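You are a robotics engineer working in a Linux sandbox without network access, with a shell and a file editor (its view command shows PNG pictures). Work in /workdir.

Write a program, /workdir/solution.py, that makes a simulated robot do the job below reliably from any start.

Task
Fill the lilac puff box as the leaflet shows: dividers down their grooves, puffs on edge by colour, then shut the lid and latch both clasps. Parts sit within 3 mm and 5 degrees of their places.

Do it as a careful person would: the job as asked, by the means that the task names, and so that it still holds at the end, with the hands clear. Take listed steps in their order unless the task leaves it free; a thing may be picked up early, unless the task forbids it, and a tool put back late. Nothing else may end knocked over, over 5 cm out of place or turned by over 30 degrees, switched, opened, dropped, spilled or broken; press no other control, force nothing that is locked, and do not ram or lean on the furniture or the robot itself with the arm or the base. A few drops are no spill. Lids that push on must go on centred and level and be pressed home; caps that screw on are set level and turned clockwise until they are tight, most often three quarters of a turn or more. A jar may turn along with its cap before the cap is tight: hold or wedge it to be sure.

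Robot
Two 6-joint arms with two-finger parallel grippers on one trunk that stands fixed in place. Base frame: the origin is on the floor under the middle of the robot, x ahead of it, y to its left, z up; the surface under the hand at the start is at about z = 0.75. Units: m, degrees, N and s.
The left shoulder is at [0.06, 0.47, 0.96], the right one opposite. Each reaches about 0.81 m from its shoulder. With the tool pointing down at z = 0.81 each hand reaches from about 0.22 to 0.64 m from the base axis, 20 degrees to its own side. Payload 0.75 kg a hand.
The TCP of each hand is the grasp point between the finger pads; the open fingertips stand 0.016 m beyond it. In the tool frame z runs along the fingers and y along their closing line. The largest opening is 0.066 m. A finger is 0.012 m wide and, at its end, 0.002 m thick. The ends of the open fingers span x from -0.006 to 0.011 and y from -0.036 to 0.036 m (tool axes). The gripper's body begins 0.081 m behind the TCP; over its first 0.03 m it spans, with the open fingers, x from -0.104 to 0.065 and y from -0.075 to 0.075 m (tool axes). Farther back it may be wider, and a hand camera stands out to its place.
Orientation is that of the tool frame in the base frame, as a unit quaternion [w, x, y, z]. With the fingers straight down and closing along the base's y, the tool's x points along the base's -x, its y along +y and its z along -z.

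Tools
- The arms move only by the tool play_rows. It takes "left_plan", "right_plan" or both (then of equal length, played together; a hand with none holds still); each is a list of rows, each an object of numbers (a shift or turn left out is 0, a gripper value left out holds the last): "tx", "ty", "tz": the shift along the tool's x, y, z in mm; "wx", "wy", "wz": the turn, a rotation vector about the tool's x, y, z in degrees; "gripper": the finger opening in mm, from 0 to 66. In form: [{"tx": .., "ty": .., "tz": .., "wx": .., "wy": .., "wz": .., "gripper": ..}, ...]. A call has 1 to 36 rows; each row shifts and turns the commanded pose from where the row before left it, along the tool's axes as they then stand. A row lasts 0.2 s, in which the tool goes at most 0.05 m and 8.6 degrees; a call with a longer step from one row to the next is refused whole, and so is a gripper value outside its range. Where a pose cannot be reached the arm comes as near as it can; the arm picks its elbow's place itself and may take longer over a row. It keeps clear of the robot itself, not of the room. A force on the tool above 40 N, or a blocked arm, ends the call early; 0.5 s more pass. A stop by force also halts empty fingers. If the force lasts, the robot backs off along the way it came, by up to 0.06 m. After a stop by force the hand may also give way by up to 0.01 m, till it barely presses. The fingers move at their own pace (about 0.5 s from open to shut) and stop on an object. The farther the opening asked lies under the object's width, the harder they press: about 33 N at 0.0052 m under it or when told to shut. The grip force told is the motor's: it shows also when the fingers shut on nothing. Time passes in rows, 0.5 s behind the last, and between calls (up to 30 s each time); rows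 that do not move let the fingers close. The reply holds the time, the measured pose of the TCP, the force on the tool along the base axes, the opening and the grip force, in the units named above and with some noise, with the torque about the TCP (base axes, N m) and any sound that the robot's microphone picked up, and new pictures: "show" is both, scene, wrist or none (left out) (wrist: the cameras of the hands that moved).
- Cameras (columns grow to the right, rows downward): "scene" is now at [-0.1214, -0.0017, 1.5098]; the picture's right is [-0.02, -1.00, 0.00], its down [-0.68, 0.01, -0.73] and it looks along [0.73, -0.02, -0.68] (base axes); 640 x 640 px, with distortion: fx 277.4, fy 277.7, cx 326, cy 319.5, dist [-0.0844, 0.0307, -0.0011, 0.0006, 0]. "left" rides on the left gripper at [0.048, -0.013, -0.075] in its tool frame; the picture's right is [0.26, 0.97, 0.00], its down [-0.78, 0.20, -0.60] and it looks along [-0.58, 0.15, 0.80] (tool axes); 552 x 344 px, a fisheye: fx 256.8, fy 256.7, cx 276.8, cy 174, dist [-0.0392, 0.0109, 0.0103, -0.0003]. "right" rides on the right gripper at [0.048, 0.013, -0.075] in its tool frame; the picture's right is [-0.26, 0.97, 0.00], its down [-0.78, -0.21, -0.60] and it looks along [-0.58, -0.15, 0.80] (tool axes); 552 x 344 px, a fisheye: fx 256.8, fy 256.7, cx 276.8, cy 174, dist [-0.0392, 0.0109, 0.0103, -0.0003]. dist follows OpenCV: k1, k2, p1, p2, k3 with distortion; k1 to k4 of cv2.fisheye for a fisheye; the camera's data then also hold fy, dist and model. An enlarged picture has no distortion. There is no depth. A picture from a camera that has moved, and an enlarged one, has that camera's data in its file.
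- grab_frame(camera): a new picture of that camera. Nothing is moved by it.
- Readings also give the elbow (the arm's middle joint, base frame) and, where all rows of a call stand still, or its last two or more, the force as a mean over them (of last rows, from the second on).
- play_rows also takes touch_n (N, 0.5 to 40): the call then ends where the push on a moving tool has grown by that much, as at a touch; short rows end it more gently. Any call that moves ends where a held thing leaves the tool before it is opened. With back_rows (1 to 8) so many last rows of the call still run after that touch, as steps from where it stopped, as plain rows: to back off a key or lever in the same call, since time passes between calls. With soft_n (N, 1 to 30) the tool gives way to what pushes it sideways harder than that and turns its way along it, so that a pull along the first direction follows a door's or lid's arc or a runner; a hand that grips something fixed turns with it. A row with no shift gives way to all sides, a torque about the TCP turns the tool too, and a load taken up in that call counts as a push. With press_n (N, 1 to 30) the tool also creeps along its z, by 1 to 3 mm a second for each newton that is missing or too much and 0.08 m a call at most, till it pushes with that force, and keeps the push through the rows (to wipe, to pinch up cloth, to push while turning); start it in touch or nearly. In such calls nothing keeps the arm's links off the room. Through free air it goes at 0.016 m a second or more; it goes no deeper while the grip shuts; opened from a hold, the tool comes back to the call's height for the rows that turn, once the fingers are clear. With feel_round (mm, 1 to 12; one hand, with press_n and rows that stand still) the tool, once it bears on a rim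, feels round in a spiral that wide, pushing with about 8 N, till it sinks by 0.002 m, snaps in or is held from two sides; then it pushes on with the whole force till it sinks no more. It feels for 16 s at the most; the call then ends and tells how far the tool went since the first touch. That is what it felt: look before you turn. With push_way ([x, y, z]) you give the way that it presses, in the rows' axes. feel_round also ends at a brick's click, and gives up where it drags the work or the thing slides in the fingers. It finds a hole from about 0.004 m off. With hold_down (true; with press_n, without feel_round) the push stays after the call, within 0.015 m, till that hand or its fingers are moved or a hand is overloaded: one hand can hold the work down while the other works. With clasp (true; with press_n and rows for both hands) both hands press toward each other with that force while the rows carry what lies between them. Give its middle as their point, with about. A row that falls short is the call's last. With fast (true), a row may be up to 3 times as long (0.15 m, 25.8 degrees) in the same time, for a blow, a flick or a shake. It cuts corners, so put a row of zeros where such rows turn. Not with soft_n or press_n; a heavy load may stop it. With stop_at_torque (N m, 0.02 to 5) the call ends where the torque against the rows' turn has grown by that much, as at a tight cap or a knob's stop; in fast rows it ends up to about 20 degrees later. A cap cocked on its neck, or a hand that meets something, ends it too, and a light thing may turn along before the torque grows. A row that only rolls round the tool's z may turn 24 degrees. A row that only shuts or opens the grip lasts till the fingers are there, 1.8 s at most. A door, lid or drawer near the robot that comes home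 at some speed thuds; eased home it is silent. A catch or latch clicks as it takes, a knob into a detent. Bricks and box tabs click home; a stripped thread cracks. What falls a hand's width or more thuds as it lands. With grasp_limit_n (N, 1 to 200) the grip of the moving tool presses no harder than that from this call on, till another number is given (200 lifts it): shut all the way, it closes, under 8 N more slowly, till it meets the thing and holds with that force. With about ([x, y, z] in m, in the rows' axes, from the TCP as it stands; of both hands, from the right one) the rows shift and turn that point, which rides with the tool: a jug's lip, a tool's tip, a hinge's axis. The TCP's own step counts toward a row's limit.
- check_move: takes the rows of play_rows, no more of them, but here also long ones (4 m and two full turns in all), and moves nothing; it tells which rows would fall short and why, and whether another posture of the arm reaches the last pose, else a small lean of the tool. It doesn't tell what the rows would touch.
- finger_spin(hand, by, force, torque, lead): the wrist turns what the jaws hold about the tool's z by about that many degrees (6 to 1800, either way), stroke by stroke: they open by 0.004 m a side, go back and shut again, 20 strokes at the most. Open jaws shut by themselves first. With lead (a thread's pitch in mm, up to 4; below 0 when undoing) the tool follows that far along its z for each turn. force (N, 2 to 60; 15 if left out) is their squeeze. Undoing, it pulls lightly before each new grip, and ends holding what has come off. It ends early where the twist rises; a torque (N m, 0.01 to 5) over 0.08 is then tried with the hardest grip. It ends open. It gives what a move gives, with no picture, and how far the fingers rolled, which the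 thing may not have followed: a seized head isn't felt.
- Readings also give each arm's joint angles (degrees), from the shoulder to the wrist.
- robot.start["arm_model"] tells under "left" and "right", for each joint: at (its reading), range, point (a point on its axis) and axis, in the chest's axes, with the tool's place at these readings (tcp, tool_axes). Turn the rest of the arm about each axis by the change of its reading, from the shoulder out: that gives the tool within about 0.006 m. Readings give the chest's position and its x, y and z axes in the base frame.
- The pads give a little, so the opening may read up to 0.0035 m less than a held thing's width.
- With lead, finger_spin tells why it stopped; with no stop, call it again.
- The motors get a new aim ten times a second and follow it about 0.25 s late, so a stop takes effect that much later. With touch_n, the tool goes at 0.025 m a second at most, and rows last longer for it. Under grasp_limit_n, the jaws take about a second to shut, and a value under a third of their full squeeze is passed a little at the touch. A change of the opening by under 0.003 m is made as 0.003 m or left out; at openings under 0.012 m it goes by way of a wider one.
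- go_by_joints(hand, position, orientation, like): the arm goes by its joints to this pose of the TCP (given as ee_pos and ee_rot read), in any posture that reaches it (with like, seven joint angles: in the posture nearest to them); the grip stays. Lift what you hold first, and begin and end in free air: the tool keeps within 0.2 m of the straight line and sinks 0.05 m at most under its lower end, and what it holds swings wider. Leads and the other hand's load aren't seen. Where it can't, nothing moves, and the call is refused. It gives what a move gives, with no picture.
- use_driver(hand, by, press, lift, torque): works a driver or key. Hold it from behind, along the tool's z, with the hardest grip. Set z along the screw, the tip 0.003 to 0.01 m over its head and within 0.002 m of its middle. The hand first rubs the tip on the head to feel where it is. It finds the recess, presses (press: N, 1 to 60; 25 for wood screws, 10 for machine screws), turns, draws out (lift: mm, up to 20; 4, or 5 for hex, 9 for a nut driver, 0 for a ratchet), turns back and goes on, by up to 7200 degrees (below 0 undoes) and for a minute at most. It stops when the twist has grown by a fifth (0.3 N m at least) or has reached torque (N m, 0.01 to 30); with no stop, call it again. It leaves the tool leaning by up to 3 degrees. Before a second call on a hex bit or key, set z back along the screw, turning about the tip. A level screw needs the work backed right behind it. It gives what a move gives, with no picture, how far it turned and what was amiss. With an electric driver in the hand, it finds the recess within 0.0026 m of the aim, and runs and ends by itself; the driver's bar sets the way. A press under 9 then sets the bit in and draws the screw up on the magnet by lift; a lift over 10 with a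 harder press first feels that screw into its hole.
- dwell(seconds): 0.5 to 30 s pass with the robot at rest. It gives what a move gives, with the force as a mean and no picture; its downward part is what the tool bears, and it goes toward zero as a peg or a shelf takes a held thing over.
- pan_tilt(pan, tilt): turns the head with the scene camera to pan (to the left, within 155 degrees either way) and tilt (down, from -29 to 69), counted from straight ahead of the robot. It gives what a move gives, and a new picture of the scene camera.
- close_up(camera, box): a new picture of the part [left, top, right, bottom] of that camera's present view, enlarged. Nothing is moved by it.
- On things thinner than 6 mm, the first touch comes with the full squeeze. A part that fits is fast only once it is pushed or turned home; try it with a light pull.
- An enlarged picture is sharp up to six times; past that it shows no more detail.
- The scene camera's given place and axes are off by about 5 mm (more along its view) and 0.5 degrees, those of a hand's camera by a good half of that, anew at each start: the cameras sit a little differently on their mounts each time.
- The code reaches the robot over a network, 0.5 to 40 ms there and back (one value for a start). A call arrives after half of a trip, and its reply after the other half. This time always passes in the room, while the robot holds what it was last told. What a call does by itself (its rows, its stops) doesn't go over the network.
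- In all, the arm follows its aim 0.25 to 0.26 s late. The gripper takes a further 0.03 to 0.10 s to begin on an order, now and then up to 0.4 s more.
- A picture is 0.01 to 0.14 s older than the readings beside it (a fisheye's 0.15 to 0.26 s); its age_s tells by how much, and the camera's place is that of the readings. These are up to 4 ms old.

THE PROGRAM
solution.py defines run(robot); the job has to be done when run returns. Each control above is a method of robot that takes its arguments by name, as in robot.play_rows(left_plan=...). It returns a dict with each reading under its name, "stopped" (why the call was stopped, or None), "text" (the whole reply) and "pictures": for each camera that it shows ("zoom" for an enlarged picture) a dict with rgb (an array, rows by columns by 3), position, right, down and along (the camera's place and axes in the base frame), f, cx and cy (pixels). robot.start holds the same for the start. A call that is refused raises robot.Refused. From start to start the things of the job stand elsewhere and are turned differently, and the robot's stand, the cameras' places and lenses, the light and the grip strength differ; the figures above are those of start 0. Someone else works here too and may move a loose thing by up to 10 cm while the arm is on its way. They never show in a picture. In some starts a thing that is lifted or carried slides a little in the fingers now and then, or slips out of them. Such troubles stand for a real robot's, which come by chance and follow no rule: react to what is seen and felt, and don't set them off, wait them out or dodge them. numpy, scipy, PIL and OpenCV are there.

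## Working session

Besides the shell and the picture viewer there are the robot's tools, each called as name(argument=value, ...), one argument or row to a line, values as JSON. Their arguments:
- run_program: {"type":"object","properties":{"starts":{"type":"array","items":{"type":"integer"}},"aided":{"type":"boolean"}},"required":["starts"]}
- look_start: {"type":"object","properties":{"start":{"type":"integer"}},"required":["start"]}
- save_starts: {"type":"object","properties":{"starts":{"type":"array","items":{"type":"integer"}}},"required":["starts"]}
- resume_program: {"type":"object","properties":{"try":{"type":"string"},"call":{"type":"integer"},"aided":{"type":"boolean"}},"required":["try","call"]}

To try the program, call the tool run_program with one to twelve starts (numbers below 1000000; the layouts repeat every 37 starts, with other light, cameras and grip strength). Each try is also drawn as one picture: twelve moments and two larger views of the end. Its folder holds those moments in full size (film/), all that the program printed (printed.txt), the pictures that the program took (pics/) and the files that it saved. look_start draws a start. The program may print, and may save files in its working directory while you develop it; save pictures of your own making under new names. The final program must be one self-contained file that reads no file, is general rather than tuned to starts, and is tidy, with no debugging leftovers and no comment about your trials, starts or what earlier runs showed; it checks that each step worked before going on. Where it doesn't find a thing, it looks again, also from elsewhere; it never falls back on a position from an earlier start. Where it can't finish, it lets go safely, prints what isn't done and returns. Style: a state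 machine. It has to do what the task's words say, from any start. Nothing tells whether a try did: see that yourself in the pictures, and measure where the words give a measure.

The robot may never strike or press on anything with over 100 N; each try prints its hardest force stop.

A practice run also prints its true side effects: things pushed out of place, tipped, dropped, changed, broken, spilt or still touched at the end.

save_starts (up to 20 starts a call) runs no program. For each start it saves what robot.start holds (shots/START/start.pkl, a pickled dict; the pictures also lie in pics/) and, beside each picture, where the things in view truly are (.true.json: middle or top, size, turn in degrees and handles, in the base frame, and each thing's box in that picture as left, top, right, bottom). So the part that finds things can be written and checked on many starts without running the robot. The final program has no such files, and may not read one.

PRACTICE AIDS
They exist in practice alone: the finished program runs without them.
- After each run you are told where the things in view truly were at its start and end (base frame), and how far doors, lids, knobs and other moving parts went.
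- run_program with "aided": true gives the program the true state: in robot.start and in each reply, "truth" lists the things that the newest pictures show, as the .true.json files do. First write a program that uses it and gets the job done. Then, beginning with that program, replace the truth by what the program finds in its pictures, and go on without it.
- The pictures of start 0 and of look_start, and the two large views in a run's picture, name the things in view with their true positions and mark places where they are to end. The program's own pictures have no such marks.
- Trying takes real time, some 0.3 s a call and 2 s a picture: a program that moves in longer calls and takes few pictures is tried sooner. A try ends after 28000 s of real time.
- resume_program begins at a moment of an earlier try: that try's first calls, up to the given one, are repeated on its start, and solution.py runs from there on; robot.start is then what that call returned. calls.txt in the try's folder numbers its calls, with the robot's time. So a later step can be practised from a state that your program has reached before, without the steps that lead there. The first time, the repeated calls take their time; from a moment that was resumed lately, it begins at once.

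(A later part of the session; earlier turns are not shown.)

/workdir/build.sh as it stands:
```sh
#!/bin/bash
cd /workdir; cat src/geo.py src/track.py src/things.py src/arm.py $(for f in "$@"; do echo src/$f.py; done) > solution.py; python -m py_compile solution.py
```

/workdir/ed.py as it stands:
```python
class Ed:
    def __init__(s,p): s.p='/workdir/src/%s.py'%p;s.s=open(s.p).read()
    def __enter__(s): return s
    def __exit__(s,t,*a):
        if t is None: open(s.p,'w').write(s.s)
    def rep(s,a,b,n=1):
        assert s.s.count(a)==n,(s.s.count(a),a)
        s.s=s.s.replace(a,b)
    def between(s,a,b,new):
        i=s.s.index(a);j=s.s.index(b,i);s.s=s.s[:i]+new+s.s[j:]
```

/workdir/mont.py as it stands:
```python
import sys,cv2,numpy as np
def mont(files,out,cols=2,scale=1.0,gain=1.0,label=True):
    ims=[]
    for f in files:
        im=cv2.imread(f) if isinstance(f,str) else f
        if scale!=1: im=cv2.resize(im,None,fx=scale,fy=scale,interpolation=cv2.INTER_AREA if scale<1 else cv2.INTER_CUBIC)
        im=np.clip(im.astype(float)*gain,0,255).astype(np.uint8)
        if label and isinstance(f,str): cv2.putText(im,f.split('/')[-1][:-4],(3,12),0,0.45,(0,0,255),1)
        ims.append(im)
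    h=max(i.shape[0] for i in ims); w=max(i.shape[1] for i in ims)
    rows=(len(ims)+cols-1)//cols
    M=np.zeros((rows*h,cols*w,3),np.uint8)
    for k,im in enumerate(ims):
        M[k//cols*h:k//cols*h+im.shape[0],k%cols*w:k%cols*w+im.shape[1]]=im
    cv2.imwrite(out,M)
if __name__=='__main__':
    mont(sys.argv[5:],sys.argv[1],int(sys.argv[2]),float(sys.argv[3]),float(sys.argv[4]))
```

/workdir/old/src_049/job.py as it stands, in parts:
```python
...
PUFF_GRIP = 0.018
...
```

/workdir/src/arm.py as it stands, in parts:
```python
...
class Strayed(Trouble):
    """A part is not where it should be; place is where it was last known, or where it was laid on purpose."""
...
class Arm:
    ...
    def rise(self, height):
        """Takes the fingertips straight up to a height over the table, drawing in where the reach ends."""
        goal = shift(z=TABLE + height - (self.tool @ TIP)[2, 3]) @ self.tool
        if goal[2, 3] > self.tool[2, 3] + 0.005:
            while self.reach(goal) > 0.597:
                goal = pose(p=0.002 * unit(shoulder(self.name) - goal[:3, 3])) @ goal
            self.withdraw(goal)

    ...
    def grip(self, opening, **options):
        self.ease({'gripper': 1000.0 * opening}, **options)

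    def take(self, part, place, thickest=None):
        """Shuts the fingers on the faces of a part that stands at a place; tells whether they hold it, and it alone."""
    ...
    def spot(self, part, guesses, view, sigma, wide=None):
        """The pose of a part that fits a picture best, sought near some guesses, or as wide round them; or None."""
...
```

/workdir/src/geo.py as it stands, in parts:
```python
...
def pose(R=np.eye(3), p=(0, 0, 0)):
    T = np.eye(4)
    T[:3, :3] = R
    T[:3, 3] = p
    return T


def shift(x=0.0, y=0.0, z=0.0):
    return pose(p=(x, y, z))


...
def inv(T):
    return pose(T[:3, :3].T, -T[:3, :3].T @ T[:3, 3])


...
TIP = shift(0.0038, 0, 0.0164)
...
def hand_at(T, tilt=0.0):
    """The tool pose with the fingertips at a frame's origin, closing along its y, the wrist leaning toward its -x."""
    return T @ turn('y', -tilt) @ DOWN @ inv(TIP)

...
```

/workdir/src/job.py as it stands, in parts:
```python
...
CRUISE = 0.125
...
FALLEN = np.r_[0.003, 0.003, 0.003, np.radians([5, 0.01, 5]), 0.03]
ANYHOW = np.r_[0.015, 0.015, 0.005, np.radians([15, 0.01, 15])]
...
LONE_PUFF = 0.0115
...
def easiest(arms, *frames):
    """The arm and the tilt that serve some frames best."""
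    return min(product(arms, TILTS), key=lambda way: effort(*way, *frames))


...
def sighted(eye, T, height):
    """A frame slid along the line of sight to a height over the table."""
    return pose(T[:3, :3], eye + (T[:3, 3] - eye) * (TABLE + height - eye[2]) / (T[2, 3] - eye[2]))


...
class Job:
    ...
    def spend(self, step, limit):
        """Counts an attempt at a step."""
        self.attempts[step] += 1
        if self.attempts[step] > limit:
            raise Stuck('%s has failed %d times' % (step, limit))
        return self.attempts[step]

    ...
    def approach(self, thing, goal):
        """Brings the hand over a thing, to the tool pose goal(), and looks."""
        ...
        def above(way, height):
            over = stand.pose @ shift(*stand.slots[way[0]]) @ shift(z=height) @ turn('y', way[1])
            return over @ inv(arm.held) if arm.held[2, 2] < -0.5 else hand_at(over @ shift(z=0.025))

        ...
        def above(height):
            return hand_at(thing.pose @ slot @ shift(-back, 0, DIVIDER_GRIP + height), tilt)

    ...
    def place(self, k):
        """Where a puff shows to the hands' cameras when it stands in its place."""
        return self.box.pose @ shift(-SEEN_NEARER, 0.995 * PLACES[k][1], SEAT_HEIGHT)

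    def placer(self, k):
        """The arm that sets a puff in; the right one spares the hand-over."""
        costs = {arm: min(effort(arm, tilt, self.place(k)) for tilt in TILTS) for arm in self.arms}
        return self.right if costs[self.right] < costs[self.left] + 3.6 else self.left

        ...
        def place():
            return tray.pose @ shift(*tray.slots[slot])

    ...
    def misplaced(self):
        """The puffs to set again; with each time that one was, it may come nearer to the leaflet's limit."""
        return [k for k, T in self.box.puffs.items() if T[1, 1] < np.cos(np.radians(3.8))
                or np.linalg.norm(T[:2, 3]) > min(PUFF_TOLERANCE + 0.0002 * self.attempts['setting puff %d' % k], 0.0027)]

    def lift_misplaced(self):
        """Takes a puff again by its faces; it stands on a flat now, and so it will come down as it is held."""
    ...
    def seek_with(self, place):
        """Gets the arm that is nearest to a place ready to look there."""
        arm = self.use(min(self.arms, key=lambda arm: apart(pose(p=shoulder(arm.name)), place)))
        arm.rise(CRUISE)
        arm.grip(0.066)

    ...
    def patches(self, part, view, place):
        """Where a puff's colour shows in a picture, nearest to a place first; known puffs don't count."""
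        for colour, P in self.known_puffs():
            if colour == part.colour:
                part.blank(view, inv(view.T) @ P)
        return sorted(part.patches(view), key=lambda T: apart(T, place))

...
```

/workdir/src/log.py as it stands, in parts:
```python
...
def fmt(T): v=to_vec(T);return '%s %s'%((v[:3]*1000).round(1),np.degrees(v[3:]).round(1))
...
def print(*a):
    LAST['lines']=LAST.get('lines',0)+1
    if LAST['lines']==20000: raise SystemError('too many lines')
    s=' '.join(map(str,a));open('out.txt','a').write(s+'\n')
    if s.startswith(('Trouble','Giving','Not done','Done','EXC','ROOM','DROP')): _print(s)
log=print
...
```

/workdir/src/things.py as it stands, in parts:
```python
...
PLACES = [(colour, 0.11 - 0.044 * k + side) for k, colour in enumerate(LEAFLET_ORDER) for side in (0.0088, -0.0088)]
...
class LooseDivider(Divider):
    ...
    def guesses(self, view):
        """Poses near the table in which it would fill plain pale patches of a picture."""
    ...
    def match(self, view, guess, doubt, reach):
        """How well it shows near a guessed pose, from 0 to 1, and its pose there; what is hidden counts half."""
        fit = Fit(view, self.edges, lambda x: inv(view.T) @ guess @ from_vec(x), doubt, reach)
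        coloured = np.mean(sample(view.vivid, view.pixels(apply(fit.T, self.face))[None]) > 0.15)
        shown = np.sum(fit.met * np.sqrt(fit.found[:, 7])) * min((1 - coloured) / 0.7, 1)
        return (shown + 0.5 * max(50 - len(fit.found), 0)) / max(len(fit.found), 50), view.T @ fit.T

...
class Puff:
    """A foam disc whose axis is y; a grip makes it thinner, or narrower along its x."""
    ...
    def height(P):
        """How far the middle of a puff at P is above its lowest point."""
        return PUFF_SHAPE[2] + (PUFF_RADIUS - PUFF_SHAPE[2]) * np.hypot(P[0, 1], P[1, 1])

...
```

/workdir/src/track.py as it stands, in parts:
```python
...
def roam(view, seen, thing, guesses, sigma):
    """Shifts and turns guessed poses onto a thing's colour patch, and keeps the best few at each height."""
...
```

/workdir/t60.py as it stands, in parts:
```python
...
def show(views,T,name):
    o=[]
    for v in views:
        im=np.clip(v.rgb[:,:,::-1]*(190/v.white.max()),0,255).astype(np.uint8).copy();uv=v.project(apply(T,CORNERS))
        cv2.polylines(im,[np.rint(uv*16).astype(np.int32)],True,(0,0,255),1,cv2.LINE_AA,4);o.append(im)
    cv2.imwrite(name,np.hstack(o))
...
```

```bash
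cd /workdir && python - <<'E'
from ed import Ed
with Ed('things') as e:
    e.rep("return spin, hand_at(spin @ shift(z=PUFF_GRIP), tilt)","return spin, hand_at(spin @ shift(z=PUFF_GRIP - 0.002), tilt)")
    e.rep('''        """Frames at a height near the table where patches of this colour and about this size show."""''','''        """Frames just above the table, within the arms' range, where patches of this colour and about this size show."""''')
    e.rep('''        return [pose(p=view.T[:3, 3] + d * ray) for d, ray, area in zip(depths, rays, areas) if 0.0002 < area < 0.008 and d < 1.3]
''','''        points = view.T[:3, 3] + depths[:, None] * rays
        return [pose(p=p) for p, area in zip(points, areas) if 0.0002 < area < 0.008 and 0.05 < p[0] < 0.8 and abs(p[1]) < 0.8]
''')
with Ed('job') as e:
    e.between('''    def lift_misplaced(self):''','''        def above(height, room):''','''    def lift_misplaced(self):
        """Takes a puff again by its faces, or by its rim where the fingers have found no room for that.
        It stands on a flat now, and so it will come down as it is held."""
        box, k = self.box, self.misplaced()[0]
        self.spend('setting puff %d' % k, 10)
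        arm, tilt = easiest([self.placer(k)], self.place(k))
        puff, P, side = Puff(PLACES[k][0]), box.puffs[k], (-1) ** k
        top = P[1, 3] + PUFF_GRIP * P[1, 2]
        log('CORRECT', k, fmt(P), k in self.cramped)
        if k in self.cramped:
            self.cramped.discard(k)
            self.strays.insert(0, Strayed(puff, self.place(k) @ box.puffs.pop(k), 'leaves the fingers no room'))
            self.seek_with(self.place(k))
            return self.pick_puff

''')
    e.between('''        del box.puffs[k]
        self.doubts.discard(k)
        blocked''','''        self.goal, puff.placer, puff.tilt, puff.drift = k, arm.name''','''        blocked = (inv(self.place(k)) @ arm.tool @ TIP)[2, 3] > PUFF_GRIP + 0.004
        if blocked or not arm.take(puff, self.place(k) @ shift(P[0, 3]), LONE_PUFF):
            log('    no room', blocked, arm.width)
            self.attempts['setting puff %d' % k] += 1
            self.cramped.add(k)
            arm.grip(0.0175)
            arm.rise(CRUISE)
            return self.choose
        del box.puffs[k]
        self.doubts.discard(k)
''')
    e.rep("self.strays, self.doubts, self.first_scene, self.surveyed = [], set(), None, False","self.strays, self.doubts, self.cramped = [], set(), set()\n        self.first_scene, self.surveyed = None, False")
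    e.between('''        guesses = [sighted(view.T[:3, 3], patch @ stance''','''        if seen is not None:
            resting''','''        guesses = [sighted(view.T[:3, 3], patch @ stance, floor + part.height(stance))
                   for patch in self.patches(part, view, stray.place)[:3]
                   for stance in part.stances for floor in (0.003, 0.02, 0.05)]
        seen = self.arm.spot(part, [stray.place] + guesses * (wide is ANYHOW), view, FALLEN, wide)
''')
    e.rep('''        if near and abs(off[1, 1]) > 0.98 and not self.attempts['no room for puff %d' % k]:
''','''        if near and abs(off[1, 1]) > 0.98 and tries % 4:
''')
    e.rep('''        self.spend('fetching back a ' + part.name, 14)
''','''        tries = self.spend('fetching back a ' + part.name, 14)
''')
    e.rep('''        self.spend('shutting the lid', 4)
''','''        tries = self.spend('shutting the lid', 6)
''')
    e.rep('''        self.approach(box, lambda: hand_at(box.pose @ end, easiest([arm], box.pose @ end)[1]))
''','''        try:
            self.approach(box, lambda: hand_at(box.pose @ end, easiest([arm], box.pose @ end)[1]))
        except Trouble:
            box.lid = 180.0 * (tries == 1)
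            raise
''')
    e.rep('''        """Lifts the lid by its end with the shut fingers and carries it over its top."""''','''        """Lifts the lid by its end with the shut fingers and carries it over its top.
        If it was moved before and doesn't show open, it may be shut."""''')
with Ed('arm') as e:
    e.rep('''            guesses = roam(view, seen, part, guesses, wide)
''','''            guesses = guesses[:1] + roam(view, seen, part, guesses, wide)
''')
E
sed -n '/def lift_misplaced/,/# ----/p' src/job.py; ./build.sh job log p13
```

```text
    def lift_misplaced(self):
        """Takes a puff again by its faces, or by its rim where the fingers have found no room for that.
        It stands on a flat now, and so it will come down as it is held."""
        box, k = self.box, self.misplaced()[0]
        self.spend('setting puff %d' % k, 10)
        arm, tilt = easiest([self.placer(k)], self.place(k))
        puff, P, side = Puff(PLACES[k][0]), box.puffs[k], (-1) ** k
        top = P[1, 3] + PUFF_GRIP * P[1, 2]
        log('CORRECT', k, fmt(P), k in self.cramped)
        if k in self.cramped:
            self.cramped.discard(k)
            self.strays.insert(0, Strayed(puff, self.place(k) @ box.puffs.pop(k), 'leaves the fingers no room'))
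            self.seek_with(self.place(k))
            return self.pick_puff

        def above(height, room):
            """The grip, kept off the divider by some room."""
            return self.place(k) @ pinch(shift(P[0, 3], side * min(side * top, -room), height), tilt)

        self.use(arm).grip(0.0175)
        if (arm.tool @ TIP)[2, 3] > TABLE + 0.1 or apart(arm.tool @ TIP, self.place(k)) > 0.03:
            self.approach(box, lambda: above(0.07, 0))
        arm.glide(above(0.014, 0.0003))
        self.look(box, needed=False)
        arm.settle(above(0.014, 0.0003), 0.0008)
        self.doubt_puffs(self.place(k), 0.02)
        arm.glide(above(0.009, 0.0003), above(0.001, 0.0015), step=0.003)
        arm.settle(above(0.001, 0.0015), 0.0015, 2)
        log('    down', fmt(inv(self.place(k)) @ arm.tool @ TIP @ DOWN))
        blocked = (inv(self.place(k)) @ arm.tool @ TIP)[2, 3] > PUFF_GRIP + 0.004
        if blocked or not arm.take(puff, self.place(k) @ shift(P[0, 3]), LONE_PUFF):
            log('    no room', blocked, arm.width)
            self.attempts['setting puff %d' % k] += 1
            self.cramped.add(k)
            arm.grip(0.0175)
            arm.rise(CRUISE)
            return self.choose
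        del box.puffs[k]
        self.doubts.discard(k)
        self.goal, puff.placer, puff.tilt, puff.drift = k, arm.name, tilt, (0, 0)
        arm.glide(shift(z=0.012) @ arm.tool)
        return self.drop_puff

    # ------------------------------------------------------------ states: from hand to hand
```

```bash
cd /workdir && python - <<'E'
from ed import Ed
with Ed('job') as e:
    e.rep('''            self.cramped.add(k)
            arm.grip(0.0175)
''','''            self.cramped.add(k)
            divider_caught = not blocked and arm.width > LONE_PUFF
            arm.grip(0.021 if divider_caught else 0.0175)
''')
E
./build.sh job log p13
```

```text
(no output)
```

run_program(
  starts=[0,7,13,24,19,10],
  aided=true,
)

```text
start 0: the program ran to its end; ended at 1293 s after 876 calls; force stops 0; side effects: none; picture: runs/053_start0/film.png
truly, at the start (base frame, m): lilac puff box middle [0.388, 0.049, 0.779], turned -95.0 degrees; divider middle [0.305, 0.407, 0.785], turned -95.0 degrees; divider middle [0.302, 0.369, 0.785], turned -95.0 degrees; divider middle [0.299, 0.331, 0.785], turned -95.0 degrees; divider middle [0.295, 0.293, 0.785], turned -95.0 degrees; divider middle [0.292, 0.255, 0.785], turned -95.0 degrees; brown cushion puff middle [0.38, -0.189, 0.785], turned 18.0 degrees; brown cushion puff middle [0.504, -0.313, 0.785], turned 18.0 degrees; purple cushion puff middle [0.336, -0.312, 0.785], turned 18.0 degrees; purple cushion puff middle [0.473, -0.214, 0.785], turned 18.0 degrees; pink cushion puff middle [0.428, -0.338, 0.785], turned 18.0 degrees; pink cushion puff middle [0.304, -0.213, 0.785], turned 18.0 degrees; yellow cushion puff middle [0.396, -0.238, 0.785], turned 18.0 degrees; yellow cushion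 puff middle [0.488, -0.264, 0.785], turned 18.0 degrees; green cushion puff middle [0.32, -0.263, 0.785], turned 18.0 degrees; green cushion puff middle [0.412, -0.288, 0.785], turned 18.0 degrees
truly, at the end (base frame, m): lilac puff box middle [0.402, 0.036, 0.779], turned -99.0 degrees; divider middle [0.418, 0.122, 0.781], turned -99.0 degrees; divider middle [0.412, 0.079, 0.781], turned -99.0 degrees; divider middle [0.405, 0.035, 0.781], turned -99.0 degrees; divider middle [0.397, -0.008, 0.781], turned -99.0 degrees; divider middle [0.39, -0.051, 0.781], turned -99.0 degrees; brown cushion puff middle [0.42, 0.138, 0.781], turned -10.0 degrees; brown cushion puff middle [0.423, 0.155, 0.781], turned -10.0 degrees; purple cushion puff middle [0.413, 0.093, 0.781], turned -10.0 degrees; purple cushion puff middle [0.416, 0.111, 0.781], turned -9.0 degrees; pink cushion puff middle [0.409, 0.067, 0.781], turned -9.0 degrees; pink cushion puff middle [0.406, 0.049, 0.781], turned -10.0 degrees; yellow cushion puff middle [0.401, 0.022, 0.781], turned -10.0 degrees; yellow cushion puff middle [0.399, 0.004, 0.781], turned -9.0 degrees; green cushion puff middle [0.392, -0.041, 0.781], turned -9.0 degrees; green cushion puff middle [0.394, -0.022, 0.781], turned 170.0 degrees
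DROP jump ('rack', 'fetch_divider') -27 96 mm -6 deg
DROP jump ('box', 'seat_divider') 39 47 mm -4 deg
DROP jump ('box', 'seat_puff') 31 51 mm 7 deg
DROP jump ('tray', 'fetch_puff') -37 1 mm 2 deg
Done: the box is filled, shut and latched.
Done score: n 15 worst P9 2.7 P1 2.6 P0 2.3 yaw 1

start 7: the program ran to its end; ended at 1208 s after 872 calls; force stops 0; side effects: none; picture: runs/053_start7/film.png
truly, at the start (base frame, m): lilac puff box middle [0.402, -0.051, 0.779], turned -104.0 degrees; divider middle [0.481, 0.359, 0.785], turned -96.0 degrees; divider middle [0.478, 0.321, 0.785], turned -96.0 degrees; divider middle [0.474, 0.283, 0.785], turned -96.0 degrees; divider middle [0.47, 0.245, 0.785], turned -96.0 degrees; divider middle [0.466, 0.208, 0.785], turned -96.0 degrees; brown cushion puff middle [0.415, -0.255, 0.785], turned -3.0 degrees; brown cushion puff middle [0.487, -0.415, 0.785], turned -3.0 degrees; purple cushion puff middle [0.33, -0.355, 0.785], turned -3.0 degrees; purple cushion puff middle [0.492, -0.311, 0.785], turned -3.0 degrees; pink cushion puff middle [0.407, -0.411, 0.785], turned -3.0 degrees; pink cushion puff middle [0.335, -0.251, 0.785], turned -3.0 degrees; yellow cushion puff middle [0.412, -0.307, 0.785], turned -3.0 degrees; yellow cushion puff middle [0.49, -0.363, 0.785], turned -3.0 degrees; green cushion puff middle [0.332, -0.303, 0.785], turned -3.0 degrees; green cushion puff middle [0.41, -0.359, 0.785], turned -3.0 degrees
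truly, at the end (base frame, m): lilac puff box middle [0.404, -0.07, 0.779], turned -108.0 degrees; divider middle [0.434, 0.012, 0.781], turned -108.0 degrees; divider middle [0.42, -0.029, 0.781], turned -108.0 degrees; divider middle [0.407, -0.07, 0.781], turned -108.0 degrees; divider middle [0.392, -0.112, 0.781], turned -108.0 degrees; divider middle [0.379, -0.153, 0.781], turned -109.0 degrees; brown cushion puff middle [0.437, 0.026, 0.781], turned -19.0 degrees; brown cushion puff middle [0.443, 0.043, 0.781], turned -19.0 degrees; purple cushion puff middle [0.43, 0.001, 0.781], turned -18.0 degrees; purple cushion puff middle [0.424, -0.015, 0.781], turned -18.0 degrees; pink cushion puff middle [0.411, -0.059, 0.781], turned -18.0 degrees; pink cushion puff middle [0.416, -0.041, 0.781], turned -18.0 degrees; yellow cushion puff middle [0.402, -0.083, 0.781], turned -18.0 degrees; yellow cushion puff middle [0.398, -0.101, 0.781], turned -19.0 degrees; green cushion puff middle [0.39, -0.124, 0.781], turned -18.0 degrees; green cushion puff middle [0.383, -0.14, 0.781], turned -18.0 degrees
DROP jump ('rack', 'fetch_divider') -19 89 mm -8 deg
DROP jump ('box', 'fetch_divider') 31 -34 mm -9 deg
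DROP jump ('box', 'seat_divider') -32 -8 mm 11 deg
DROP jump ('tray', 'fetch_puff') -53 75 mm 6 deg
DROP jump ('box', 'shut_lid') 31 5 mm -10 deg
Done: the box is filled, shut and latched.
Done score: n 15 worst P8 2.1 P7 2.1 P9 1.6 yaw 1

start 13: the program ran to its end; ended at 728 s after 466 calls; force stops 0; side effects: none; picture: runs/053_start13/film.png
truly, at the start (base frame, m): lilac puff box middle [0.269, 0.054, 0.779], turned -80.0 degrees; divider middle [0.378, 0.47, 0.785], turned -91.0 degrees; divider middle [0.377, 0.432, 0.785], turned -91.0 degrees; divider middle [0.376, 0.394, 0.785], turned -91.0 degrees; divider middle [0.376, 0.356, 0.785], turned -91.0 degrees; divider middle [0.375, 0.318, 0.785], turned -91.0 degrees; brown cushion puff middle [0.368, -0.144, 0.785], turned -4.0 degrees; brown cushion puff middle [0.437, -0.306, 0.785], turned -4.0 degrees; purple cushion puff middle [0.281, -0.243, 0.785], turned -4.0 degrees; purple cushion puff middle [0.444, -0.202, 0.785], turned -4.0 degrees; pink cushion puff middle [0.357, -0.3, 0.785], turned -4.0 degrees; pink cushion puff middle [0.288, -0.139, 0.785], turned -4.0 degrees; yellow cushion puff middle [0.364, -0.196, 0.785], turned -4.0 degrees; yellow cushion puff middle [0.44, -0.254, 0.785], turned -4.0 degrees; green cushion puff middle [0.284, -0.191, 0.785], turned -4.0 degrees; green cushion puff middle [0.36, -0.248, 0.785], turned -4.0 degrees
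truly, at the end (base frame, m): lilac puff box middle [0.3, 0.056, 0.779], turned -80.0 degrees; divider middle [0.286, 0.143, 0.781], turned -79.0 degrees; divider middle [0.294, 0.099, 0.781], turned -79.0 degrees; divider middle [0.302, 0.057, 0.781], turned -80.0 degrees; divider middle [0.31, 0.014, 0.781], turned -80.0 degrees; divider middle [0.318, -0.029, 0.781], turned -80.0 degrees; brown cushion puff middle [0.368, -0.144, 0.785], turned -4.0 degrees; brown cushion puff middle [0.437, -0.306, 0.785], turned -4.0 degrees; purple cushion puff middle [0.281, -0.243, 0.785], turned -4.0 degrees; purple cushion puff middle [0.444, -0.202, 0.785], turned -4.0 degrees; pink cushion puff middle [0.357, -0.3, 0.785], turned -4.0 degrees; pink cushion puff middle [0.288, -0.139, 0.785], turned -4.0 degrees; yellow cushion puff middle [0.364, -0.196, 0.785], turned -4.0 degrees; yellow cushion puff middle [0.44, -0.254, 0.785], turned -4.0 degrees; green cushion puff middle [0.284, -0.191, 0.785], turned -4.0 degrees; green cushion puff middle [0.36, -0.248, 0.785], turned -4.0 degrees
DROP jump ('rack', 'fetch_divider') -87 -45 mm -8 deg
ROOM [33.6 -9.7  0. ] [ 0.   0.  -0.1] 24.622650183622444 9.748044111969538
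DROP jump ('tray', 'fetch_puff') -0 61 mm 5 deg
Trouble: the tray is not where it was
Trouble: the tray is not where it was
Trouble: the tray is not where it was
Trouble: the tray is not where it was
Trouble: the tray does not show from above
Trouble: the tray is not where it was
Trouble: the tray is not where it was
Trouble: the tray does not show from above
Trouble: the tray is not where it was
Trouble: the tray is not where it was
Trouble: the tray is not where it was
Trouble: the tray is not where it was
Trouble: the tray does not show from above
Trouble: the tray is not where it was
Trouble: the tray is not where it was
Trouble: the tray is not where it was
Trouble: the tray does not show from above
Trouble: the tray is not where it was
Trouble: the tray is not where it was
Trouble: the tray is not where it was
Trouble: the tray is not where it was
Trouble: the tray does not show from above
Trouble: the tray is not where it was
Trouble: the tray does not show from above
Trouble: the tray is not where it was
Trouble: the tray does not show from above
Not done: 12 puffs to set in place, 1 lid to shut, 2 clasps to latch
Done score: n 15 worst P1 486.9 P5 374.0 P3 356.0 yaw 15

start 24: the program ran to its end; ended at 579 s after 354 calls; force stops 0; side effects: none; picture: runs/053_start24/film.png
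truly, at the start (base frame, m): lilac puff box middle [0.373, 0.09, 0.779], turned -79.0 degrees; divider middle [0.384, 0.438, 0.785], turned -90.0 degrees; divider middle [0.384, 0.4, 0.785], turned -90.0 degrees; divider middle [0.384, 0.362, 0.785], turned -90.0 degrees; divider middle [0.385, 0.324, 0.785], turned -90.0 degrees; divider middle [0.385, 0.286, 0.785], turned -90.0 degrees; brown cushion puff middle [0.419, -0.157, 0.785], turned -15.0 degrees; brown cushion puff middle [0.457, -0.329, 0.785], turned -15.0 degrees; purple cushion puff middle [0.315, -0.237, 0.785], turned -15.0 degrees; purple cushion puff middle [0.483, -0.228, 0.785], turned -15.0 degrees; pink cushion puff middle [0.379, -0.308, 0.785], turned -15.0 degrees; pink cushion puff middle [0.342, -0.137, 0.785], turned -15.0 degrees; yellow cushion puff middle [0.406, -0.208, 0.785], turned -15.0 degrees; yellow cushion puff middle [0.47, -0.279, 0.785], turned -15.0 degrees; green cushion puff middle [0.329, -0.187, 0.785], turned -15.0 degrees; green cushion puff middle [0.393, -0.258, 0.785], turned -15.0 degrees
truly, at the end (base frame, m): lilac puff box middle [0.368, 0.09, 0.779], turned -79.0 degrees; divider middle [0.354, 0.175, 0.781], turned -79.0 degrees; divider middle [0.362, 0.133, 0.781], turned -79.0 degrees; divider middle [0.37, 0.09, 0.781], turned -79.0 degrees; divider middle [0.379, 0.047, 0.781], turned -79.0 degrees; divider middle [0.387, 0.004, 0.781], turned -79.0 degrees; brown cushion puff middle [0.419, -0.157, 0.785], turned -15.0 degrees; brown cushion puff middle [0.457, -0.329, 0.785], turned -15.0 degrees; purple cushion puff middle [0.315, -0.237, 0.785], turned -15.0 degrees; purple cushion puff middle [0.483, -0.228, 0.785], turned -15.0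 degrees; pink cushion puff middle [0.379, -0.308, 0.785], turned -15.0 degrees; pink cushion puff middle [0.342, -0.137, 0.785], turned -15.0 degrees; yellow cushion puff middle [0.406, -0.208, 0.785], turned -15.0 degrees; yellow cushion puff middle [0.47, -0.279, 0.785], turned -15.0 degrees; green cushion puff middle [0.329, -0.187, 0.785], turned -15.0 degrees; green cushion puff middle [0.393, -0.258, 0.785], turned -15.0 degrees
DROP jump ('box', 'seat_divider') -86 -28 mm 2 deg
Trouble: the tray does not show from above
Trouble: the tray does not show from above
Trouble: the tray does not show from above
Trouble: the tray does not show from above
Trouble: the tray does not show from above
Trouble: the tray does not show from above
Trouble: the tray does not show from above
Trouble: the tray does not show from above
Trouble: the tray does not show from above
Trouble: the tray does not show from above
Trouble: the tray does not show from above
Trouble: the tray does not show from above
Trouble: the tray does not show from above
Trouble: the tray does not show from above
Trouble: the tray does not show from above
Trouble: the tray does not show from above
Trouble: the tray does not show from above
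Trouble: the tray does not show from above
Trouble: the tray does not show from above
Trouble: the tray does not show from above
Trouble: the tray does not show from above
Trouble: the tray does not show from above
Trouble: the tray does not show from above
Trouble: the tray does not show from above
Trouble: the tray does not show from above
Trouble: the tray does not show from above
Not done: 12 puffs to set in place, 1 lid to shut, 2 clasps to latch
Done score: n 15 worst P1 529.2 P5 411.2 P3 394.2 yaw 26

start 19: the program ran to its end; ended at 1083 s after 759 calls; force stops 1, the hardest at 48 N; side effects: none; picture: runs/053_start19/film.png
truly, at the start (base frame, m): lilac puff box middle [0.369, 0.115, 0.779], turned -96.0 degrees; divider middle [0.436, 0.503, 0.785], turned -82.0 degrees; divider middle [0.442, 0.465, 0.785], turned -82.0 degrees; divider middle [0.447, 0.427, 0.785], turned -82.0 degrees; divider middle [0.453, 0.39, 0.785], turned -82.0 degrees; divider middle [0.458, 0.352, 0.785], turned -82.0 degrees; brown cushion puff middle [0.426, -0.136, 0.785], turned -15.0 degrees; brown cushion puff middle [0.461, -0.308, 0.785], turned -15.0 degrees; purple cushion puff middle [0.321, -0.215, 0.785], turned -15.0 degrees; purple cushion puff middle [0.489, -0.208, 0.785], turned -15.0 degrees; pink cushion puff middle [0.384, -0.287, 0.785], turned -15.0 degrees; pink cushion puff middle [0.349, -0.115, 0.785], turned -15.0 degrees; yellow cushion puff middle [0.412, -0.186, 0.785], turned -15.0 degrees; yellow cushion puff middle [0.475, -0.258, 0.785], turned -15.0 degrees; green cushion puff middle [0.335, -0.165, 0.785], turned -15.0 degrees; green cushion puff middle [0.398, -0.236, 0.785], turned -15.0 degrees
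truly, at the end (base frame, m): lilac puff box middle [0.381, 0.081, 0.779], turned -102.0 degrees; divider middle [0.401, 0.165, 0.781], turned -102.0 degrees; divider middle [0.392, 0.123, 0.781], turned -102.0 degrees; divider middle [0.383, 0.08, 0.781], turned -102.0 degrees; divider middle [0.374, 0.037, 0.781], turned -102.0 degrees; divider middle [0.365, -0.005, 0.781], turned -102.0 degrees; brown cushion puff middle [0.402, 0.18, 0.781], turned -12.0 degrees; brown cushion puff middle [0.405, 0.197, 0.781], turned -12.0 degrees; purple cushion puff middle [0.394, 0.137, 0.781], turned -12.0 degrees; purple cushion puff middle [0.397, 0.154, 0.781], turned -12.0 degrees; pink cushion puff middle [0.389, 0.11, 0.781], turned -12.0 degrees; pink cushion puff middle [0.386, 0.093, 0.781], turned -12.0 degrees; yellow cushion puff middle [0.376, 0.049, 0.781], turned -13.0 degrees; yellow cushion puff middle [0.38, 0.068, 0.781], turned -13.0 degrees; green cushion puff middle [0.371, 0.025, 0.781], turned -12.0 degrees; green cushion puff middle [0.366, 0.006, 0.781], turned -12.0 degrees
DROP jump ('rack', 'fetch_divider') -4 66 mm -10 deg
DROP jump ('box', 'seat_divider') 4 66 mm -9 deg
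DROP jump ('box', 'seat_puff') 13 42 mm -9 deg
DROP jump ('box', 'latch') 72 0 mm -9 deg
Done: the box is filled, shut and latched.
Done score: n 15 worst P0 2.6 P1 2.1 P9 1.9 yaw 1

start 10: the program ran to its end; ended at 1166 s after 826 calls; force stops 0; side effects: none; picture: runs/053_start10/film.png
truly, at the start (base frame, m): lilac puff box middle [0.471, -0.008, 0.779], turned -100.0 degrees; divider middle [0.43, 0.356, 0.785], turned -97.0 degrees; divider middle [0.426, 0.318, 0.785], turned -97.0 degrees; divider middle [0.421, 0.28, 0.785], turned -97.0 degrees; divider middle [0.417, 0.243, 0.785], turned -97.0 degrees; divider middle [0.412, 0.205, 0.785], turned -97.0 degrees; brown cushion puff middle [0.381, -0.271, 0.785], turned 10.0 degrees; brown cushion puff middle [0.487, -0.411, 0.785], turned 10.0 degrees; purple cushion puff middle [0.32, -0.388, 0.785], turned 10.0 degrees; purple cushion puff middle [0.469, -0.308, 0.785], turned 10.0 degrees; pink cushion puff middle [0.408, -0.425, 0.785], turned 10.0 degrees; pink cushion puff middle [0.302, -0.285, 0.785], turned 10.0 degrees; yellow cushion puff middle [0.39, -0.322, 0.785], turned 10.0 degrees; yellow cushion puff middle [0.478, -0.36, 0.785], turned 10.0 degrees; green cushion puff middle [0.311, -0.336, 0.785], turned 10.0 degrees; green cushion puff middle [0.399, -0.374, 0.785], turned 10.0 degrees
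truly, at the end (base frame, m): lilac puff box middle [0.457, 0.003, 0.779], turned -99.0 degrees; divider middle [0.473, 0.088, 0.781], turned -99.0 degrees; divider middle [0.467, 0.045, 0.781], turned -99.0 degrees; divider middle [0.46, 0.002, 0.781], turned -99.0 degrees; divider middle [0.452, -0.041, 0.781], turned -99.0 degrees; divider middle [0.445, -0.084, 0.781], turned -99.0 degrees; brown cushion puff middle [0.475, 0.101, 0.78], turned -9.0 degrees; brown cushion puff middle [0.479, 0.117, 0.78], turned -10.0 degrees; purple cushion puff middle [0.469, 0.059, 0.781], turned -9.0 degrees; purple cushion puff middle [0.472, 0.076, 0.781], turned -10.0 degrees; pink cushion puff middle [0.465, 0.034, 0.78], turned -9.0 degrees; pink cushion puff middle [0.462, 0.015, 0.781], turned -10.0 degrees; yellow cushion puff middle [0.39, -0.322, 0.785], turned 10.0 degrees; yellow cushion puff middle [0.478, -0.36, 0.785], turned 10.0 degrees; green cushion puff middle [0.311, -0.336, 0.785], turned 10.0 degrees; green cushion puff middle [0.399, -0.374, 0.785], turned 10.0 degrees
DROP jump ('box', 'seat_divider') -14 -55 mm -1 deg
Trouble: the tray is not where it was
Trouble: the purple puff has left the fingers
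DROP jump ('tray', 'fetch_puff') -84 -7 mm -9 deg
Trouble: the tray is not where it was
Trouble: the tray is not where it was
Trouble: the tray is not where it was
Trouble: the tray is not where it was
Trouble: the tray is not where it was
Trouble: the tray is not where it was
Trouble: the tray is not where it was
Trouble: the tray is not where it was
Trouble: the tray is not where it was
Trouble: the tray is not where it was
Trouble: the tray is not where it was
Trouble: the tray is not where it was
Trouble: the tray is not where it was
Trouble: the tray is not where it was
Trouble: the tray is not where it was
Trouble: the tray is not where it was
Trouble: the tray is not where it was
Trouble: the tray is not where it was
Trouble: the tray is not where it was
Trouble: the tray is not where it was
Trouble: the tray is not where it was
Trouble: the tray is not where it was
Trouble: the tray is not where it was
Trouble: the tray is not where it was
Not done: 6 puffs to set in place, 1 lid to shut, 2 clasps to latch
Done score: n 15 worst P7 332.8 P9 306.4 P7 300.9 yaw 19
```

```bash
cd /workdir && cat > t72.py <<'E'
import re,glob,numpy as np,sys
np.set_printoptions(precision=2,suppress=True,linewidth=200)
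R={}
for f in sorted(sum((glob.glob(f'runs/{p}*/out.txt') for p in sys.argv[1:]),[])):
    for l in open(f):
        m=re.match(r'\s+(\d+) (\w) (\w+) (ok|NO) (W\d)? s ([\d.]+) n (\d+) b ([\d.]+)',l)
        if m: R.setdefault((m[3],bool(m[5]),m[4]),[]).append((float(m[6]),int(m[7]),float(m[8])))
for k,v in sorted(R.items()):
    v=np.array(v);print(k,len(v),'s',np.percentile(v[:,0],[0,5,50,100]),'n',np.percentile(v[:,1],[0,5,50]),'b',np.percentile(v[:,2],[0,5,25,50,100]))
E
python t72.py 053; grep -n " tray NO" runs/053_start24/out.txt | head -3 | cut -c1-140; grep -n " tray " runs/053_start13/out.txt | grep -v survey | head -9 | cut -c1-140;  grep -n " tray NO" runs/053_start10/out.txt | head -4 | cut -c1-140; grep -n -B6 -A3 "stopped" runs/053_start19/out.txt | cut -c1-150
```

```text
('box', False, 'NO') 9 s [0.02 0.02 0.09 0.45] n [ 2.   3.2 13. ] b [0.04 0.04 0.05 0.09 0.33]
('box', False, 'ok') 444 s [0.46 0.59 0.73 0.98] n [24. 32. 58.] b [0.26 0.43 0.55 0.62 0.93]
('box', True, 'ok') 49 s [0.54 0.7  0.84 1.  ] n [ 68.   86.8 141. ] b [0.51 0.53 0.59 0.64 0.97]
('rack', False, 'NO') 5 s [0.01 0.01 0.04 0.92] n [1.  1.2 5. ] b [0.03 0.03 0.03 0.05 0.67]
('rack', False, 'ok') 63 s [0.58 0.72 0.88 1.  ] n [36.  56.2 82. ] b [0.41 0.6  0.73 0.82 0.96]
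('rack', True, 'ok') 10 s [0.97 0.97 0.99 1.  ] n [103.  125.5 172. ] b [0.92 0.92 0.94 0.96 0.97]
('tray', False, 'NO') 99 s [0.06 0.76 0.8  0.91] n [ 6.  90.9 97. ] b [0.03 0.12 0.13 0.14 0.29]
('tray', False, 'ok') 85 s [0.56 0.59 0.8  1.  ] n [46.  51.2 84. ] b [0.2  0.22 0.59 0.68 0.95]
('tray', True, 'NO') 33 s [0.82 0.83 0.84 0.86] n [189.  189.6 210. ] b [0.11 0.13 0.23 0.25 0.32]
('tray', True, 'ok') 53 s [0.79 0.83 0.86 0.9 ] n [136. 147. 183.] b [0.36 0.43 0.58 0.7  0.82]
98:  34 r tray NO W9 s 0.84 n 212 b 0.25 moved [  5.9 -15.2   0.8] tip [ -2.2  -0.2 218.4] [ 0.  -9.6  0.3]
106:  35 r tray NO W9 s 0.84 n 210 b 0.25 moved [  6.  -15.3   0.8] tip [ -2.7   0.1 219. ] [-0.1 -9.6  0.5]
114:  36 r tray NO W9 s 0.83 n 208 b 0.23 moved [  6.  -15.2   0.8] tip [ -2.8  -1.3 219.8] [  0.  -10.    0.3]
104:  37 r tray ok W3 s 0.86 n 191 b 0.72 moved [-6.3 -5.5 -0.7] tip [  5.4   4.8 219.2] [-0.4 -9.7  2.1]
106:  38 r tray NO  s 0.33 n 49 b 0.29 moved [ 6.5 -6.5 -2.6] tip [ -2.2  77.7 122.8] [ 0.1 -7.7  0.2]
107:  39 r tray ok W3 s 0.79 n 186 b 0.61 moved [ -2.2 -61.4  -4.6] tip [ -3.1  60.8 219.3] [ 0.3 -9.8  4.8]
108:  40 r tray NO  s 0.78 n 104 b 0.15 moved [4.9 0.7 0.1] tip [ -2.3  78.6 122. ] [-0.  -7.3 -0.3]
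109:Trouble: the tray is not where it was
116:  41 r tray NO  s 0.78 n 112 b 0.18 moved [5.1 0.7 0.1] tip [ -1.8  77.6 124.8] [ 0.  -6.9 -0.2]
117:  42 r tray ok W3 s 0.87 n 197 b 0.69 moved [ 1.1  1.2 -0. ] tip [  0.6  -0.7 220.5] [  0.3 -10.2  -0.1]
118:  43 r tray NO  s 0.78 n 106 b 0.14 moved [ 4.  -0.7  0. ] tip [ -2.2  77.4 123.3] [ 0.1 -7.2 -0.4]
119:Trouble: the tray is not where it was
132:  46 r tray NO  s 0.78 n 118 b 0.13 moved [ 2.4 -1.5  0. ] tip [ -1.8  77.3 122.9] [-0.1 -7.5  0. ]
134:  48 r tray NO  s 0.77 n 117 b 0.12 moved [ 3.  -1.2  0. ] tip [ -1.7  77.5 121.5] [-0.1 -7.1  0.2]
304:  107 r tray NO  s 0.08 n 10 b 0.07 moved [2.6 4.6 0.3] tip [-82.4  77.6 121.6] [  0.  -14.4   0.1]
352:  129 r tray NO  s 0.91 n 96 b 0.14 moved [ 4.1 -1.1 -0.2] tip [ -0.6  26.5 119.8] [ -0.  -13.3   0.4]
479-     near [-67.6  78.   75.4] far [-8.8 78.  94.5] al 18.0 w 61.8 0.1 F [ 5.8 -4.  -2.5]
480-  180 l box ok  s 0.85 n 149 b 0.64 moved [-0.9  1.8  0.8] tip [-38.1  76.1  84.9] [  5.9 -21.4 -90.7]
481-     near [-67.2  77.5  75.2] far [-8.4 77.5 94.4] al 18.0 w 61.8 0.1 F [ 6.2 -5.3 -3. ]
482-     near [-60.7  76.2  55. ] far [-2.  76.  74.3] al 18.2 w 61.8 0.1 F [-7.4  4.   4.5]
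483-    P near [-44.7  68.6  50.2] far [13.3 69.  73.6] al 22.0 w 62.6 2.6 F [-10.    5.7  24.7]
484-    59.0 near [-42.3  68.1  48.9] far [15.3 68.5 73.6] al 23.2 w 62.7 10.5 F [-7.7  3.6 32.8]
485:  stopped stopped in row 2 (left hand): the force on the tool passed its limit at 48 N (the readings are from after the stop); the commanded pose 
486-    55.9 near [-40.6  68.2  50.5] far [15.7 68.7 75.8] al 24.2 w 61.8 0.3 F [ 0.5 -0.3  2.3]
487-     near [-40.6  68.2  50.5] far [15.6 68.7 75.8] al 24.2 w 61.6 0.2 F [0.5 0.5 2.4]
488-     near [-40.6  68.2  50.4] far [15.6 68.7 75.7] al 24.2 w 61.6 0.0 F [0.2 0.1 2.4]
```

```bash
cd /workdir && python mont.py v/m.jpg 2 1.0 1 runs/053_start24/d034.jpg runs/053_start13/d040.jpg; sed -n '470,515p' runs/053_start19/out.txt | cut -c1-130
```

```text
     near [-51.8  74.4  52.6] far [ 3.8 74.1 74.5] al 21.5 w 59.8 1.2 F [ 1.1 -1.7  0. ]
     near [-56.4  77.8  56.5] far [-4.  77.2 75.3] al 19.7 w 55.7 0.0 F [-1.   0.6 -5.6]
     near [-60.1  78.3  55.7] far [ 1.8 77.6 77.9] al 19.8 w 65.8 0.1 F [ 0.1  0.8 -5.2]
DROP jump ('box', 'latch') 72 0 mm -9 deg
STATE latch call 704 t 1008 goal 11
TRACE latch box [364.  89. 779.] -10.3 tilt 0 div 0.8 puffs -0 1 1 1 1 2 0 1 1 1 mean 0.7
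LATCH 0 left 10 1.0
  179 l box ok W9 s 0.54 n 82 b 0.53 moved [-57.7 -27.3   6.6] tip [ 30.9 105.6 126.7] [  5.7 -22.2 -97.7]
    front 0.06725606004810018
     near [-67.6  78.   75.4] far [-8.8 78.  94.5] al 18.0 w 61.8 0.1 F [ 5.8 -4.  -2.5]
  180 l box ok  s 0.85 n 149 b 0.64 moved [-0.9  1.8  0.8] tip [-38.1  76.1  84.9] [  5.9 -21.4 -90.7]
     near [-67.2  77.5  75.2] far [-8.4 77.5 94.4] al 18.0 w 61.8 0.1 F [ 6.2 -5.3 -3. ]
     near [-60.7  76.2  55. ] far [-2.  76.  74.3] al 18.2 w 61.8 0.1 F [-7.4  4.   4.5]
    P near [-44.7  68.6  50.2] far [13.3 69.  73.6] al 22.0 w 62.6 2.6 F [-10.    5.7  24.7]
    59.0 near [-42.3  68.1  48.9] far [15.3 68.5 73.6] al 23.2 w 62.7 10.5 F [-7.7  3.6 32.8]
  stopped stopped in row 2 (left hand): the force on the tool passed its limit at 48 N (the readings are from after the stop); the
    55.9 near [-40.6  68.2  50.5] far [15.7 68.7 75.8] al 24.2 w 61.8 0.3 F [ 0.5 -0.3  2.3]
     near [-40.6  68.2  50.5] far [15.6 68.7 75.8] al 24.2 w 61.6 0.2 F [0.5 0.5 2.4]
     near [-40.6  68.2  50.4] far [15.6 68.7 75.7] al 24.2 w 61.6 0.0 F [0.2 0.1 2.4]
     near [-45.1  70.3  52.1] far [11.7 70.8 76.1] al 22.9 w 61.6 0.0 F [-0.5  0.8 -6.6]
     near [-44.6  67.4  64.7] far [12.2 67.8 88.5] al 22.8 w 61.6 0.0 F [-0.7 -0.2 -5.2]
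     near [-46.6  67.3  64.3] far [13.9 67.5 89.6] al 22.7 w 65.6 0.1 F [-0.1  1.2 -5.4]
STATE latch call 723 t 1034 goal 11
TRACE latch box [378.  79. 779.] -12.3 tilt 0 div -0.3 puffs -2 -2 -2 -1 -0 0 -1 -0 0 -2 mean -1.1
LATCH 0 left 10 1.0
  181 l box ok W3 s 0.82 n 153 b 0.59 moved [ 15.  -10.4  -2.5] tip [-56.5  83.2 127.6] [  6.8 -22.9 -88.2]
    front 0.06263388668178833
STATE latch call 728 t 1038 goal 11
TRACE latch box [378.  79. 779.] -12.3 tilt 0 div -0.3 puffs -2 -2 -2 -1 -0 0 -1 -0 0 -2 mean -1.1
LATCH 1 right 10 1.0
  182 r box ok W3 s 0.82 n 164 b 0.59 moved [ 4.9 17.1  0.2] tip [-49.3 -97.5 128. ] [ -6.3 -20.9  90. ]
    front 0.0745108356691655
     near [-64.3 -77.4  76. ] far [ -5.2 -77.7  95. ] al 17.8 w 62.1 0.1 F [-2.1 -9.9  1.3]
  183 r box ok  s 0.86 n 167 b 0.68 moved [-1.2 -1.6 -0.1] tip [-34.3 -76.8  85. ] [ -6.2 -21.3  90.2]
     near [-66.2 -78.6  73.4] far [ -7.1 -78.3  92.5] al 17.9 w 62.1 0.1 F [ 3.2 12.  -2.8]
     near [-63.1 -77.3  55.5] far [ -4.  -77.2  74.6] al 17.9 w 62.1 0.1 F [-1.6 -0.4  4.7]
    P near [-60.5 -74.2  53.1] far [ -1.5 -74.2  73.9] al 19.4 w 62.6 1.7 F [-4.  -2.8 21. ]
    59.0 near [-59.1 -73.4  52.6] far [ -1.6 -73.4  73.8] al 20.2 w 61.3 9.0 F [-4.2 -5.4 25.3]
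  heard click
    55.9 near [-57.  -73.3  52.3] far [ -1.3 -73.4  74. ] al 21.2 w 59.7 12.8 F [-3.6 -4.5 24.9]
     near [-57.  -73.2  52. ] far [ -1.3 -73.3  73.8] al 21.4 w 59.8 7.4 F [-3.8 -5.9 24.7]
     near [-57.1 -73.   51.9] far [ -1.1 -73.2  73.8] al 21.4 w 60.2 4.2 F [-4.6 -7.5 24.4]
     near [-57.2 -73.7  52.1] far [ -1.2 -73.2  74.1] al 21.4 w 60.2 3.9 F [-2.5 -6.  12.8]
     near [-57.3 -74.1  53. ] far [ -1.4 -73.5  74.3] al 20.9 w 59.8 2.8 F [-2.1 -5.7  6. ]
     near [-56.2 -78.7  56.3] far [ -4.6 -78.2  75.3] al 20.1 w 55.0 0.5 F [-2.4 -9.3  0.5]
     near [-59.9 -78.1  54.7] far [  1.9 -77.8  77.4] al 20.2 w 65.9 0.0 F [-1.5 -5.6  1.3]
```

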